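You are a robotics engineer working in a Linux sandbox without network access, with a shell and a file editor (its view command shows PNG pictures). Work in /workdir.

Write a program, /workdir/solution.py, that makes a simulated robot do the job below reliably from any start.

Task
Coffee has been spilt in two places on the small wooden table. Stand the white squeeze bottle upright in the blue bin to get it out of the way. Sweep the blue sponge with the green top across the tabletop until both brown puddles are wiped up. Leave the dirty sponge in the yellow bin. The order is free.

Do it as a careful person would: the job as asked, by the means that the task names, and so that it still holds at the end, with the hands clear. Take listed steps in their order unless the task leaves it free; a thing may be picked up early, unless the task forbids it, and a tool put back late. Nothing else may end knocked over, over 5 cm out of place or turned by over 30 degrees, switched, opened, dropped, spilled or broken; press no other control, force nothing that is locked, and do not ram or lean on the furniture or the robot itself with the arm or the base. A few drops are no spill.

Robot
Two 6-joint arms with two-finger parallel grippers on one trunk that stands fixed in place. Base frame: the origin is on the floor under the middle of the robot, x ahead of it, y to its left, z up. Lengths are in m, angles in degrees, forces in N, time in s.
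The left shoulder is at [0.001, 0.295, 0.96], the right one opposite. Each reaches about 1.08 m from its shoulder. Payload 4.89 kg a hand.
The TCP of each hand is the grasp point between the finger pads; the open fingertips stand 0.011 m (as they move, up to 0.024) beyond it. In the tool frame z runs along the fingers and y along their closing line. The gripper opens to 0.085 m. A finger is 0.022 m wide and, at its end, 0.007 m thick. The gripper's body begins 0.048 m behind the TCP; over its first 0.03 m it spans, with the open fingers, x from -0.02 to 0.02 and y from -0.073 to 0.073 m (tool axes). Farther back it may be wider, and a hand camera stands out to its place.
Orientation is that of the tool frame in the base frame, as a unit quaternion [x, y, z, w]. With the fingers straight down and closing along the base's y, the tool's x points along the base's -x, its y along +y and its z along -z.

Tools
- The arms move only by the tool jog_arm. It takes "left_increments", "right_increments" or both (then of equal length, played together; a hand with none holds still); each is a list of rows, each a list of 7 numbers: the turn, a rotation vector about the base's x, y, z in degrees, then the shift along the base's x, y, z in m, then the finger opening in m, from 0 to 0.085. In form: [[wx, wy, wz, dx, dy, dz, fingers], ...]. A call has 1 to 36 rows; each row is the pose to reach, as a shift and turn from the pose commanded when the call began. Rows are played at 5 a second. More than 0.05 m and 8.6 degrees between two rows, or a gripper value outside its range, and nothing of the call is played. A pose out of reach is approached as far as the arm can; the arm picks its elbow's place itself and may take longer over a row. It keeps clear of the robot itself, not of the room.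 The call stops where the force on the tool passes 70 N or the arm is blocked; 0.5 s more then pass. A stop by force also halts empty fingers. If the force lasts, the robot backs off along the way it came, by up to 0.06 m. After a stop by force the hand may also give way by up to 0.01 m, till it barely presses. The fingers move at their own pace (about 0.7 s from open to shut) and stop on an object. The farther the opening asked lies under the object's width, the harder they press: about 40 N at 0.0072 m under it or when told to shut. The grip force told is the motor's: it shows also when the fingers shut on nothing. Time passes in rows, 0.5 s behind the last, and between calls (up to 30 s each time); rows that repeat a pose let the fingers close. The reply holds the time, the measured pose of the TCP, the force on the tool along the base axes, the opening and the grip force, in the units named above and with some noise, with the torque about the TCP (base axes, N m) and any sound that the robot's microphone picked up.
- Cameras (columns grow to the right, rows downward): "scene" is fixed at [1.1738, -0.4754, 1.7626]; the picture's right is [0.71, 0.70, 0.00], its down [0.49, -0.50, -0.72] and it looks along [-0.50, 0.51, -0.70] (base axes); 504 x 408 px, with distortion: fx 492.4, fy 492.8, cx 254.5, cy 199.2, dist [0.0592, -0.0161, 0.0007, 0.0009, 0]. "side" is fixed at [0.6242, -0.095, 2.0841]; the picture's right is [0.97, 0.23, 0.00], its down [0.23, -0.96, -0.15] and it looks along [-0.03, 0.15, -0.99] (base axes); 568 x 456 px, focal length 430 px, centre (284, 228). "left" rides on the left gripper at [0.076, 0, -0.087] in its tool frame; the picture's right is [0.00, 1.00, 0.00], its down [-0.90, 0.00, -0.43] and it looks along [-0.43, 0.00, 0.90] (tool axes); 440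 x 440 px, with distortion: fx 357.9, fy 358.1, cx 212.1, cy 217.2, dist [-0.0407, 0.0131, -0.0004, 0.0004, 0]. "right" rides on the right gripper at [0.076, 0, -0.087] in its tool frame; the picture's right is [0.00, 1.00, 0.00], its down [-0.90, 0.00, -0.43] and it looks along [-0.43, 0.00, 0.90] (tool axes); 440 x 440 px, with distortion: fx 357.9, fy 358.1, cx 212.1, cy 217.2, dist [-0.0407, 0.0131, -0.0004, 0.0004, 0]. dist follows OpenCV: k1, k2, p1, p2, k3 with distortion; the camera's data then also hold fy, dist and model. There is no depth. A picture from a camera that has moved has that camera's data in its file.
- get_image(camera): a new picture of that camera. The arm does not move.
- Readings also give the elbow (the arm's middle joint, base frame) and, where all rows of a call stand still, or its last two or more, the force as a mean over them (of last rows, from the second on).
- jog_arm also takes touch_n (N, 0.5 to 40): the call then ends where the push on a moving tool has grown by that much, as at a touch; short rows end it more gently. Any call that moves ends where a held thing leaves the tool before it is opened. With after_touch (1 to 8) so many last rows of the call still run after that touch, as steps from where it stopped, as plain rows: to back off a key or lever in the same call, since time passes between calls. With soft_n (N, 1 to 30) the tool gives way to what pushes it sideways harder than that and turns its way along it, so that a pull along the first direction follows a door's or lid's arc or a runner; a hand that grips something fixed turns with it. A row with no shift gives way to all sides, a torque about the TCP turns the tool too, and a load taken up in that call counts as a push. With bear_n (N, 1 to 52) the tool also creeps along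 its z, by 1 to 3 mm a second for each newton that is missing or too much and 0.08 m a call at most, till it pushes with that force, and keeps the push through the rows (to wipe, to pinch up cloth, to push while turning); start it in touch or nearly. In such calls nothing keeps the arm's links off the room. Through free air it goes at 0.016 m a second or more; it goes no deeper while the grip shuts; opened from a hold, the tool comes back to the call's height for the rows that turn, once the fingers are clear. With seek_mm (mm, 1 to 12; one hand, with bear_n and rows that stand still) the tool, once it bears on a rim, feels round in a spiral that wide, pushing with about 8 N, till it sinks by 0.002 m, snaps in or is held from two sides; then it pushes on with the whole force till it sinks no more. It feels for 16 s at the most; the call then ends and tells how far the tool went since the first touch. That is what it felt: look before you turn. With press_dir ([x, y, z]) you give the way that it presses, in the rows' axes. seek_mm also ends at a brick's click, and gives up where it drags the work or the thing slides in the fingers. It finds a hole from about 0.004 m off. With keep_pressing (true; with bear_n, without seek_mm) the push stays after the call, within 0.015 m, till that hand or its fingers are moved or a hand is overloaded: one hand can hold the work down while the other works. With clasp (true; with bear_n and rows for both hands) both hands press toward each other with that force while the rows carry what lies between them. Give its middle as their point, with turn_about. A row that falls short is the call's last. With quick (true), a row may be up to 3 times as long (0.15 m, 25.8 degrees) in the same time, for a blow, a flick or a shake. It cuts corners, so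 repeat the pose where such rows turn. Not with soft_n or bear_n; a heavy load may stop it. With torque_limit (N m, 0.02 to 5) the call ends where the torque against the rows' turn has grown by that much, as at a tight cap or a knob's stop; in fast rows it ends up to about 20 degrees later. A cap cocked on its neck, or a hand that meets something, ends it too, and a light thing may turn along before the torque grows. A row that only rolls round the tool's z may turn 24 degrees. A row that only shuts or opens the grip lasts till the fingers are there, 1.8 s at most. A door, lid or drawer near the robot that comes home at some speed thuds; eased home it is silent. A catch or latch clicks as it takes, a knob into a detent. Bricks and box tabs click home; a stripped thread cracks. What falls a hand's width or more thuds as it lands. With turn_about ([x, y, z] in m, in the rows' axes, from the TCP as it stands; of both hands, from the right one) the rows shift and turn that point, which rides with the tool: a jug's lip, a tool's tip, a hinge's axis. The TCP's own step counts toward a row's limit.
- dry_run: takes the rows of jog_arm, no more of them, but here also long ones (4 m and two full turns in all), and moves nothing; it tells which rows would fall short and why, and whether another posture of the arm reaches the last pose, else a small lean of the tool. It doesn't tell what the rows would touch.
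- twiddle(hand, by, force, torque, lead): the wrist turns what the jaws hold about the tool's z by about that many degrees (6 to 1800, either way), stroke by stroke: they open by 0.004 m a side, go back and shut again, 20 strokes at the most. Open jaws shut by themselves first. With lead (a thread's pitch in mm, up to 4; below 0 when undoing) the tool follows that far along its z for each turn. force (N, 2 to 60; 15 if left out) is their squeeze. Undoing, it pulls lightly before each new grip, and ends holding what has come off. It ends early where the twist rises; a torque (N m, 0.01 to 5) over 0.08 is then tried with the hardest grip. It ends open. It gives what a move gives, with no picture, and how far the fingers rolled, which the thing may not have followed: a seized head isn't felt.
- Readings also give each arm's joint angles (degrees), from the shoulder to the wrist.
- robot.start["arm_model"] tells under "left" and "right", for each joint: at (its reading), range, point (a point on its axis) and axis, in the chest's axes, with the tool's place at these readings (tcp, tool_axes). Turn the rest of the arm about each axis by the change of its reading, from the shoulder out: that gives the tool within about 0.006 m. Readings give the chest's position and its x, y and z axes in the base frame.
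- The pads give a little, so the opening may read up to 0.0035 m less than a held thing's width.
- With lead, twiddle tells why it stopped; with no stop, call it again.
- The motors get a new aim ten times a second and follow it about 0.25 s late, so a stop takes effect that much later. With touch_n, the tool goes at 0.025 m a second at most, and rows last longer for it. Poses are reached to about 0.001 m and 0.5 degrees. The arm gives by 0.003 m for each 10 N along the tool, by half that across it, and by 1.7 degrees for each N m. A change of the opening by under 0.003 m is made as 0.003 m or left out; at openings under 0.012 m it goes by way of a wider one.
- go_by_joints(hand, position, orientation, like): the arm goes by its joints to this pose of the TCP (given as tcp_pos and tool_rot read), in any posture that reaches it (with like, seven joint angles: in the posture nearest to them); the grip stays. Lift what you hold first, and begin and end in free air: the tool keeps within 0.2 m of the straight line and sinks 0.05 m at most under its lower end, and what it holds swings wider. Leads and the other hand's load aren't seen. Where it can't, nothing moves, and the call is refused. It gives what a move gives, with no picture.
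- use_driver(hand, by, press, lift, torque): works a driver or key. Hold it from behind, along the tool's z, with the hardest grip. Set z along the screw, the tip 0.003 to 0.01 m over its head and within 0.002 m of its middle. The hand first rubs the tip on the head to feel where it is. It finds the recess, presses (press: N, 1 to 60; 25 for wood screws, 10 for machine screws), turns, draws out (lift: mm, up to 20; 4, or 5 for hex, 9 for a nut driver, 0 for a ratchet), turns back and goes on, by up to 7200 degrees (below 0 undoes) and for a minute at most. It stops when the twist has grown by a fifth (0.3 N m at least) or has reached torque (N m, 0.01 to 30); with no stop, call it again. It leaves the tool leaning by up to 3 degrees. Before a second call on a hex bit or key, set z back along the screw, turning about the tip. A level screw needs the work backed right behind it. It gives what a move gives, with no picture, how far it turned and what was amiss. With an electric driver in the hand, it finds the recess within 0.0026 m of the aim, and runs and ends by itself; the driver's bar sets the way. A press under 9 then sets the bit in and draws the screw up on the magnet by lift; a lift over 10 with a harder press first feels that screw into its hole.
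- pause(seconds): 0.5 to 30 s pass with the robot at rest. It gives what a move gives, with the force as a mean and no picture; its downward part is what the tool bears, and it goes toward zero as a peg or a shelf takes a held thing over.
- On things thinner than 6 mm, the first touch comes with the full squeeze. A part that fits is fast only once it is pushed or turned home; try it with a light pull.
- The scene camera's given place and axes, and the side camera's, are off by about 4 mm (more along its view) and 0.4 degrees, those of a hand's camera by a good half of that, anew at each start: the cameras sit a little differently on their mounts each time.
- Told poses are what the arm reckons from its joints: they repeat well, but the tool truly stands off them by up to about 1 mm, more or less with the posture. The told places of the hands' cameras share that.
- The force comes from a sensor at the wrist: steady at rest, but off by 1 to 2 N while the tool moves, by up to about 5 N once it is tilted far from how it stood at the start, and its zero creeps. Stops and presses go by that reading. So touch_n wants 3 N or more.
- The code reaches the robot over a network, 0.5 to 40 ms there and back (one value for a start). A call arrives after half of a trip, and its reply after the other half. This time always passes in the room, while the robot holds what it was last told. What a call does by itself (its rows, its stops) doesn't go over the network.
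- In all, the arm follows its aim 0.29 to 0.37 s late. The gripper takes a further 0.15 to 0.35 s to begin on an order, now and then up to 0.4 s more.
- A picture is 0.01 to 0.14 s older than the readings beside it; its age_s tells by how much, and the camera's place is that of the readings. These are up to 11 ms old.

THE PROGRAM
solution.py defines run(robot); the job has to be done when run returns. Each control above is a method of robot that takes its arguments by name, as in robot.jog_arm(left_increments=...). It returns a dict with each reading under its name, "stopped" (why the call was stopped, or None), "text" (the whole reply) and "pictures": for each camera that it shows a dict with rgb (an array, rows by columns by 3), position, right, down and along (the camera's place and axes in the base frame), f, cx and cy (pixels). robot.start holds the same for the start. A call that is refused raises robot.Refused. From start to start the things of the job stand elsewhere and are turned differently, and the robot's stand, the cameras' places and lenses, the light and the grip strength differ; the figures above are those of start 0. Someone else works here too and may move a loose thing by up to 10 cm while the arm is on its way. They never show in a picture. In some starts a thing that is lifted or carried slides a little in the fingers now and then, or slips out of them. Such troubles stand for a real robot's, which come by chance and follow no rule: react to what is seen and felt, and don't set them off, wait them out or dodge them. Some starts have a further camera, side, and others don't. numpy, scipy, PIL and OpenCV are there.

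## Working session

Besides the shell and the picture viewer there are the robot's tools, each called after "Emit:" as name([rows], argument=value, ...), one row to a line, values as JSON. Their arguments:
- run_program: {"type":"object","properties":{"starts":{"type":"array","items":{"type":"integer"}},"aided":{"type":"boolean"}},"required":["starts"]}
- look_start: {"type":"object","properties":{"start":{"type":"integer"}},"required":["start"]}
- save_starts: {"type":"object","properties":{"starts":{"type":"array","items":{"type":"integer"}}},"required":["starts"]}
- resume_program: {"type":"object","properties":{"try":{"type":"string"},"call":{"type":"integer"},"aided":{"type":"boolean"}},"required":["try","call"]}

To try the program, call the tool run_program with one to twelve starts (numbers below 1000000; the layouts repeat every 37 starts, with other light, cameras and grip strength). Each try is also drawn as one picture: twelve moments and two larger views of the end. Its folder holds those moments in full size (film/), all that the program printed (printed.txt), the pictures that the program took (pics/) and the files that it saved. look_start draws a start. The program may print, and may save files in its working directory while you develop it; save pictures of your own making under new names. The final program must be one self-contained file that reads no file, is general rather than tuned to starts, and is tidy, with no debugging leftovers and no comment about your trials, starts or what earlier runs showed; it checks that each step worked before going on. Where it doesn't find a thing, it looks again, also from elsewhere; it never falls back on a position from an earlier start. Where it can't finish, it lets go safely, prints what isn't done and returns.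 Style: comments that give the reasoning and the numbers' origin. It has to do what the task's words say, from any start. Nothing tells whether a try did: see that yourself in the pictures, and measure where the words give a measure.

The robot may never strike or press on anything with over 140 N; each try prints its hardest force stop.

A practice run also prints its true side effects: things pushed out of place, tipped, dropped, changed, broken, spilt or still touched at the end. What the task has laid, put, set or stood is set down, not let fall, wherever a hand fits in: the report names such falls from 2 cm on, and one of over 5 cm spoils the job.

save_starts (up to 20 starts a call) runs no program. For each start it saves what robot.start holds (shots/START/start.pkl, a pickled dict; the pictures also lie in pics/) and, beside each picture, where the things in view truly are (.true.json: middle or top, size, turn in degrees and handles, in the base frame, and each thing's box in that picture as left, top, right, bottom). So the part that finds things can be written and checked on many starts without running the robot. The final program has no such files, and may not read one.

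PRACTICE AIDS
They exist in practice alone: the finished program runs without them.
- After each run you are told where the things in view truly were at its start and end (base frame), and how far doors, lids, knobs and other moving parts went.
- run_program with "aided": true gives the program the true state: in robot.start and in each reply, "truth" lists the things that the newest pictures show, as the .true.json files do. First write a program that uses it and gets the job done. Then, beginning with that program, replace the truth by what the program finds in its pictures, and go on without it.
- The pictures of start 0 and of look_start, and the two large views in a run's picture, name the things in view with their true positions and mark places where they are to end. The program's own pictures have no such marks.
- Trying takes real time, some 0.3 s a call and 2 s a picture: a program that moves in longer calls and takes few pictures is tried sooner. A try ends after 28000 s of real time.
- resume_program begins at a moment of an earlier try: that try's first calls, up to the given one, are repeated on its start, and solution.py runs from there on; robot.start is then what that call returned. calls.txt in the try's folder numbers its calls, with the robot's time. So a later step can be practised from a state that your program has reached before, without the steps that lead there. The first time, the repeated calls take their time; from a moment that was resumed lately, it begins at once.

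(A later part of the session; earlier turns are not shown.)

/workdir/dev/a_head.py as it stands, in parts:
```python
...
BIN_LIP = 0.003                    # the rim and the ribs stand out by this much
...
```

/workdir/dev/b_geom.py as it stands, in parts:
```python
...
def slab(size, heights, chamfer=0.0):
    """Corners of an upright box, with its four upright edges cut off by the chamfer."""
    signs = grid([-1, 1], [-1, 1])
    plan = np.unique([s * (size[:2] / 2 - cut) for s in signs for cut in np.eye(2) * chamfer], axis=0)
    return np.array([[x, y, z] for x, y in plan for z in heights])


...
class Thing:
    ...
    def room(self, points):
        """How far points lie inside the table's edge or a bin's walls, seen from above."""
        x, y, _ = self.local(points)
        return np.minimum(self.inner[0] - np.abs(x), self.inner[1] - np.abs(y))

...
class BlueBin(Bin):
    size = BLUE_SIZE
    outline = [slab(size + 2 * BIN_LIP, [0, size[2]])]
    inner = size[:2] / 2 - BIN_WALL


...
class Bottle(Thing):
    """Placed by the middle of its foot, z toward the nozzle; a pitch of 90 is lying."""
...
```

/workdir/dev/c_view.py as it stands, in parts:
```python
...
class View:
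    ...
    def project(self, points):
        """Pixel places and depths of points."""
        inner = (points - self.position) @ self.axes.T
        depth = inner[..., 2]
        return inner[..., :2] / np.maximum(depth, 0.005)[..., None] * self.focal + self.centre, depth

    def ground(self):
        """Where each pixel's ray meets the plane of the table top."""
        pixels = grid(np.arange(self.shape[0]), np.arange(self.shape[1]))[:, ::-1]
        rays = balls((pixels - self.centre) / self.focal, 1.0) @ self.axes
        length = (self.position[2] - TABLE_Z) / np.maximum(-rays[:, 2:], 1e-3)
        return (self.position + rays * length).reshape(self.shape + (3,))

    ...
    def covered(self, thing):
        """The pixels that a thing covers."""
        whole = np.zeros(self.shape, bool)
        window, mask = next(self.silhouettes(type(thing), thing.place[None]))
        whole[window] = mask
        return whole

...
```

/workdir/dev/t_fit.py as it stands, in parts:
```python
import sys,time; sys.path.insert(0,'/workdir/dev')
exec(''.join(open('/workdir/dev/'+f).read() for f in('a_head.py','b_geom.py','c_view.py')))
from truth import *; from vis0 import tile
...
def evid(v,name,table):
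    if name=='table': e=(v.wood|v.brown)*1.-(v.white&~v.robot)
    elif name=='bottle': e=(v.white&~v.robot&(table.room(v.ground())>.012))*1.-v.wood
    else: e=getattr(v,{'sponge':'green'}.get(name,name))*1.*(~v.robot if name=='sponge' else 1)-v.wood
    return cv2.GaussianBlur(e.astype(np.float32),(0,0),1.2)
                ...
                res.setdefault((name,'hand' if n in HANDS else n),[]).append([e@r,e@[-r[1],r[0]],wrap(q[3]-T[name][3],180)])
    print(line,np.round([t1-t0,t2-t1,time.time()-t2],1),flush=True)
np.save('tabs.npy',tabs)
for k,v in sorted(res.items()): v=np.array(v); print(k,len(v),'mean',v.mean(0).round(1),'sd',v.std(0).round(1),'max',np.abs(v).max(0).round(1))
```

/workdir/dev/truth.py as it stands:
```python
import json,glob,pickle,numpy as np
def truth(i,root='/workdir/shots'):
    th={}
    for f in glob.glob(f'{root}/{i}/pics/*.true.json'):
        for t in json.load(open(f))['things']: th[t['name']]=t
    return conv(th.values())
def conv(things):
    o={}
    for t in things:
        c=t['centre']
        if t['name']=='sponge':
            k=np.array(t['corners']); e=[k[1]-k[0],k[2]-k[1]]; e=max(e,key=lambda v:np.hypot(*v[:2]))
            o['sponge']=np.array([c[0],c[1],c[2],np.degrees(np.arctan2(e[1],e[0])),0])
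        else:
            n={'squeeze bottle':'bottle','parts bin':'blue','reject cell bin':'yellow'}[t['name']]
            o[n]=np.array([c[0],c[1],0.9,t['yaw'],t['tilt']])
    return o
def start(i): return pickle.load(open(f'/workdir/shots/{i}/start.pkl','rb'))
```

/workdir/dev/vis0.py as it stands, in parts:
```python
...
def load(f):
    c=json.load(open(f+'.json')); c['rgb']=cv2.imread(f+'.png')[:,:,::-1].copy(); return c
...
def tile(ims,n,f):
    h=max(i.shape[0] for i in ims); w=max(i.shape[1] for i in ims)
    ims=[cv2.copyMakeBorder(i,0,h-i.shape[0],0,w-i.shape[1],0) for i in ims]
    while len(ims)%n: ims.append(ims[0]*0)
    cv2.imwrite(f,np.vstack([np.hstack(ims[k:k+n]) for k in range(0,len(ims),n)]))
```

View /workdir/dev/v.png

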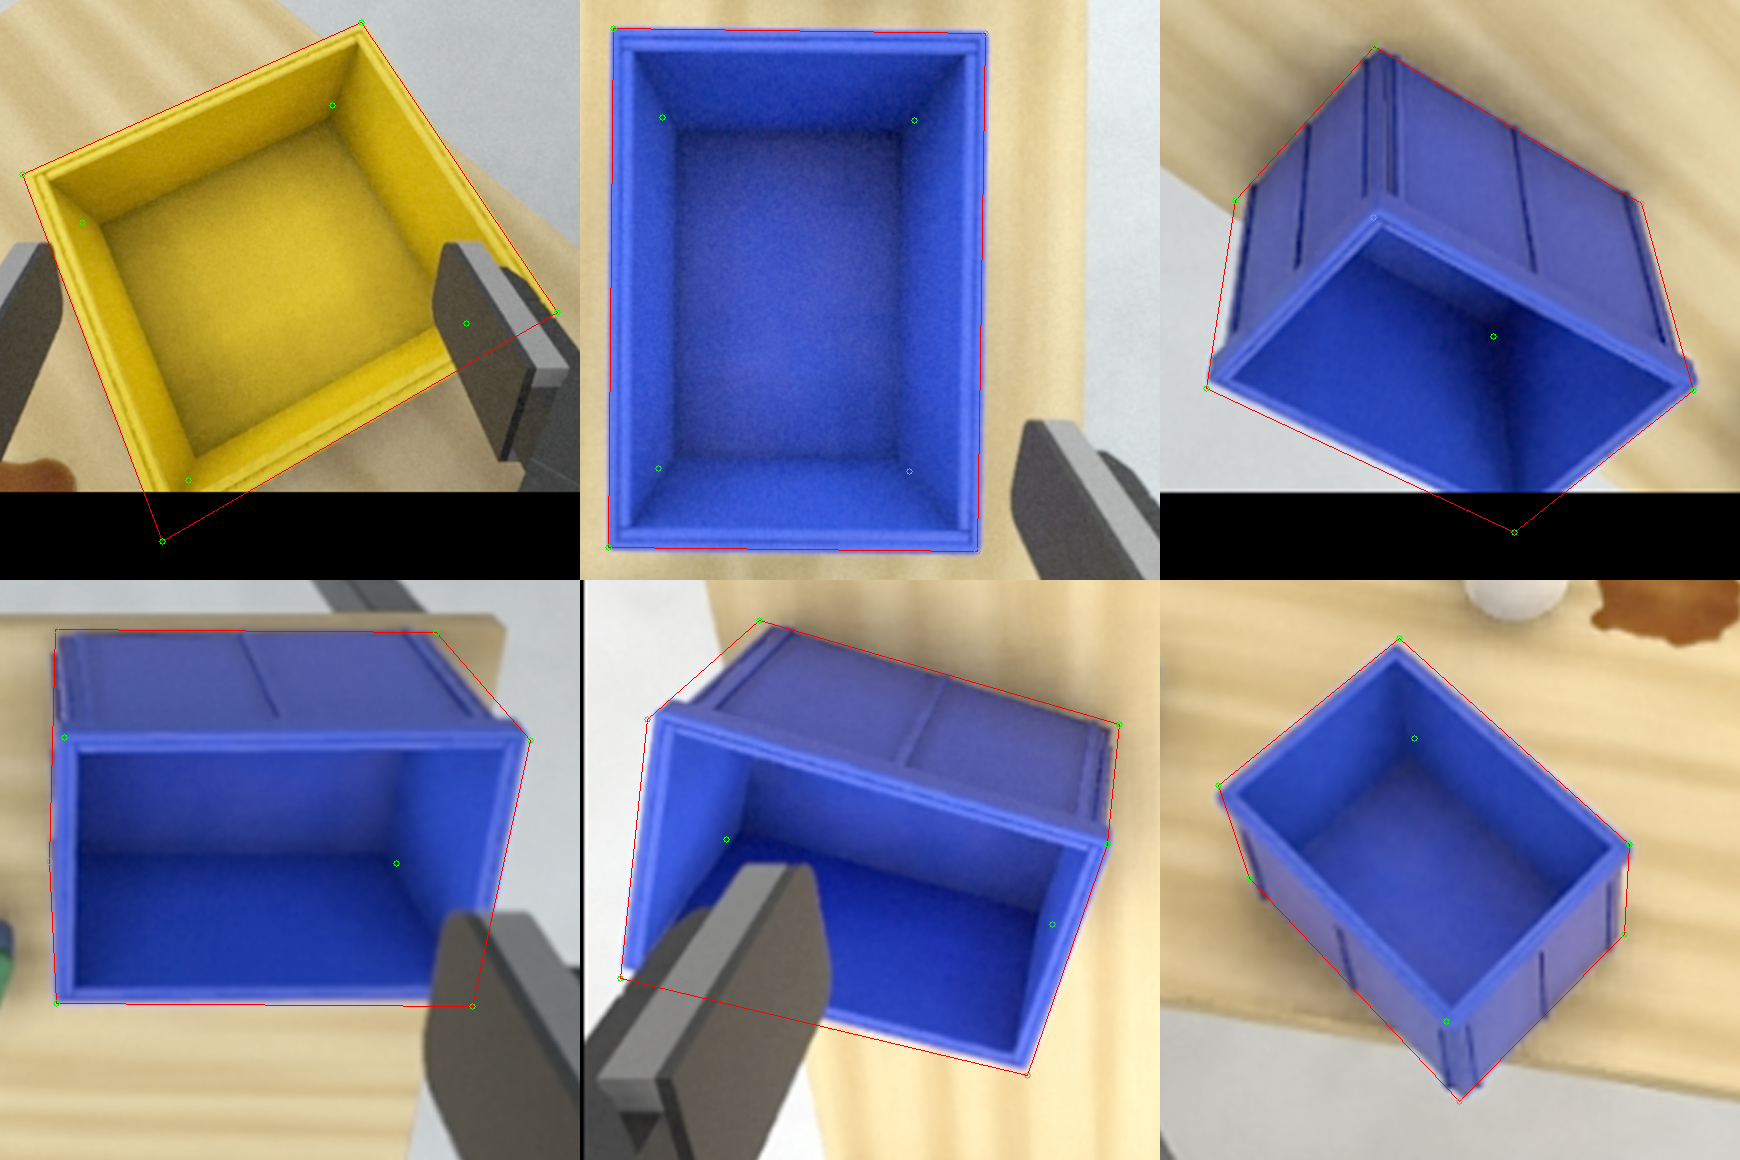

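```bash
cd /workdir/dev && python3 - <<'EOF'
s=open('b_geom.py').read()
s=s.replace("outline = [slab(size + 2 * BIN_LIP, [0, size[2]])]","outline = [slab(size, [0, size[2]]), slab(size + 2 * BIN_LIP, size[2] - np.array([0, 0.01]))]")
open('b_geom.py','w').write(s)
s=open('t_fit.py').read()
s=s.replace("""if name=='sponge' else 1)-v.wood""","""if name=='sponge' else 1)-v.wood-(v.white&~v.robot&(table.room(v.ground())<0)&~v.covered(Bottle(T['bottle'])))""").replace("    print(line,np.round([t1-t0,t2-t1,time.time()-t2],1),flush=True)\n","")
open('t_fit.py','w').write(s)
EOF
python3 t_fit.py
```

```text
('blue', 'hand') 13 mean [ 0.6 -0.6  0.1] sd [3.8 2.1 0.7] max [8.2 3.6 1.5]
('blue', 'scene') 37 mean [ 3.1  1.2 -0.1] sd [5.5 4.7 0.7] max [13.6  9.8  2.7]
('blue', 'side') 37 mean [1.7 0.4 0.1] sd [3.1 3.3 0.6] max [7.1 7.6 1.2]
('bottle', 'hand') 23 mean [ 1.5 -0.6  0. ] sd [2.9 1.8 0. ] max [7.8 3.7 0. ]
('bottle', 'scene') 12 mean [2.9 1.8 0. ] sd [3.5 4.4 0. ] max [8.2 9.  0. ]
('bottle', 'side') 27 mean [1.6 1.7 0. ] sd [3.  3.2 0. ] max [6.8 8.2 0. ]
('sponge', 'hand') 31 mean [ 0.  -0.4  0. ] sd [2.7 1.7 1. ] max [8.2 3.9 2.4]
('sponge', 'scene') 16 mean [ 0.4  0.9 -0.2] sd [3.9 3.2 1.7] max [8.1 7.  3. ]
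('sponge', 'side') 32 mean [ 0.6 -0.1 -0. ] sd [2.9 3.1 1.3] max [7.8 7.3 3.3]
('yellow', 'hand') 1 mean [ 1.5 -1.4  0. ] sd [0. 0. 0.] max [1.5 1.4 0. ]
('yellow', 'scene') 37 mean [2.1 1.3 0.1] sd [6.1 4.1 0.9] max [13.4 10.7  2.4]
('yellow', 'side') 37 mean [-0.6 -0.1 -0.2] sd [3.6 3.4 0.6] max [11.2  9.3  1.2]
```

```bash
cd /workdir/dev && cat > t_pole.py <<'EOF'
import sys; sys.path.insert(0,'/workdir/dev')
from truth import *; from vis0 import *
ims=[]
for i in (0,25,28):
    s=start(i)
    for n in ('scene','side'):
        c=s['pictures'][n]; im=cv2.resize((255*(c['rgb'][:,:,::-1]/255)**.6).astype(np.uint8),None,fx=1.15,fy=1.15)
        for x,col in((0.0,(0,0,255)),(0.06,(0,255,0)),(-.06,(255,0,0))):
            for z in np.arange(.8,1.5,.05): cv2.circle(im,(project(c,np.array([x,0,z]))*1.15).astype(int).tolist(),2,col,-1)
        for y in(-.42,.42):
            for z in np.arange(.76,1.0,.04): cv2.circle(im,(project(c,np.array([.06,y,z]))*1.15).astype(int).tolist(),2,(0,255,255),-1)
        ims.append(im)
tile(ims,3,'v.png')
EOF
python3 t_pole.py; python3 - <<'EOF'
import pickle
L=pickle.load(open('/workdir/runs/008_start7/log.pkl','rb'))
for l in L[:40]:
    if 'pictures' in l and l['pictures']: print('PIC',[k for k in l.keys()]); break
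print([k for k in L[0].keys()]); print(L[12]['text'])
EOF
cat /workdir/runs/008_start7/printed.txt | tail -32
```

```text
PIC ['stopped', 'text', 'taken', 'truth', 'pictures']
['stopped', 'text', 't', 'left_tcp_pos', 'left_tool_rot', 'left_ft_force', 'left_wrist_torque', 'left_gripper_width', 'left_grip_force', 'left_joint angles', 'left_elbow', 'right_tcp_pos', 'right_tool_rot', 'right_ft_force', 'right_wrist_torque', 'right_gripper_width', 'right_grip_force', 'right_joint angles', 'right_elbow', "left joints allow a turn about the tool's z of", 'chest position', 'chest axes', 'truth', 'pictures']
t: 26.6
left_tcp_pos: [0.4998, 0.4995, 1.25]
left_tool_rot: [0.708, 0.706, 0.0, 0.0]
left_ft_force: [-0.5, 0.1, 0.0]
left_mean force: [-0.42, -0.1, -0.02]
left_wrist_torque: [-0.01, -0.08, 0.0]
left_gripper_width: 0.0851
left_grip_force: 0.0
left_joint angles: [-27.7, -6.7, 0.0, 80.5, 73.7, 89.9, -117.9]
left_elbow: [0.0191, 0.3911, 1.3822]
right_tcp_pos: [0.6497, -0.1844, 0.934]
right_tool_rot: [0.692, 0.635, 0.254, -0.231]
right_ft_force: [0.6, 0.1, 2.8]
right_mean force: [0.77, 0.29, 1.95]
right_wrist_torque: [-0.08, 0.07, 0.05]
right_gripper_width: 0.0521
right_grip_force: 4.5
right_joint angles: [-5.4, 21.2, 0.0, 106.1, 127.0, 49.8, 89.5]
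right_elbow: [0.2131, -0.4281, 1.3561]
right joints allow a turn about the tool's z of: [80.0, -260.0]
chest position: [0.0001, 0.0002, 0.9599]
chest axes: [[1.0, 0.0, 0.0001], [0.0, 1.0, 0.0], [-0.0001, 0.0, 1.0]]
0.07 0.07 0.0 [1.1, 0.6, 0.1]
0.05 0.0521 4.5 [0.6, 0.1, 2.8]
0.04 0.042 6.8 [0.7, -0.3, 4.1]
0.034 0.0364 8.8 [0.9, -0.2, 6.0]
0.02 [0.6498, -0.1837, 0.953] [0.8, 0.9, -0.9] 6.8
0.008 [0.6497, -0.1838, 0.9415] [0.8, 1.4, 1.4] 7.2
0.006 [0.6498, -0.1838, 0.9396] [1.1, 1.4, 2.5] 7.1
0.004 [0.6497, -0.1841, 0.9381] [1.2, 1.7, 3.7] 7.5
0.002 [0.65, -0.1841, 0.9369] [0.6, 1.4, 5.1] 8.1
0 [0.6499, -0.1837, 0.9352] [0.2, 0.6, 6.7] 8.1
-0.002 [0.6502, -0.1841, 0.9339] [0.4, 1.2, 7.2] 9.0
-0.004 [0.6507, -0.1842, 0.9326] [0.2, 1.1, 9.3] 9.8
0.02 [0.6498, -0.1835, 0.9532] [1.0, 1.6, -0.5] 6.3
{'name': 'sponge', 'centre': [0.651, -0.165, 0.929], 'corners': [[0.68, -0.209, 0.919], [0.687, -0.125, 0.916], [0.624, -0.119, 0.916], [0.616, -0.203, 0.919]], 'top_z': 0.948}
51.0 None [ 0.001  0.019 -0.024] 0.019000000000000017 0.0356 6.9
54.1 None [ 0.002  0.018 -0.025] 0.020000000000000018 0.0356 6.3
57.2 None [ 0.002  0.018 -0.024] 0.019000000000000017 0.0356 6.7
60.3 None [ 0.001  0.018 -0.025] 0.020000000000000018 0.0356 6.6
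63.4 None [ 0.002  0.019 -0.025] 0.020000000000000018 0.0356 6.0
66.5 None [ 0.001  0.019 -0.025] 0.020000000000000018 0.0356 5.9
69.6 None [ 0.001  0.019 -0.024] 0.019000000000000017 0.0356 6.5
72.7 None [ 0.001  0.019 -0.025] 0.020000000000000018 0.0356 6.8
75.8 None [ 0.002  0.019 -0.024] 0.019000000000000017 0.0356 5.9
78.9 None [ 0.001  0.018 -0.025] 0.020000000000000018 0.0356 5.9
```

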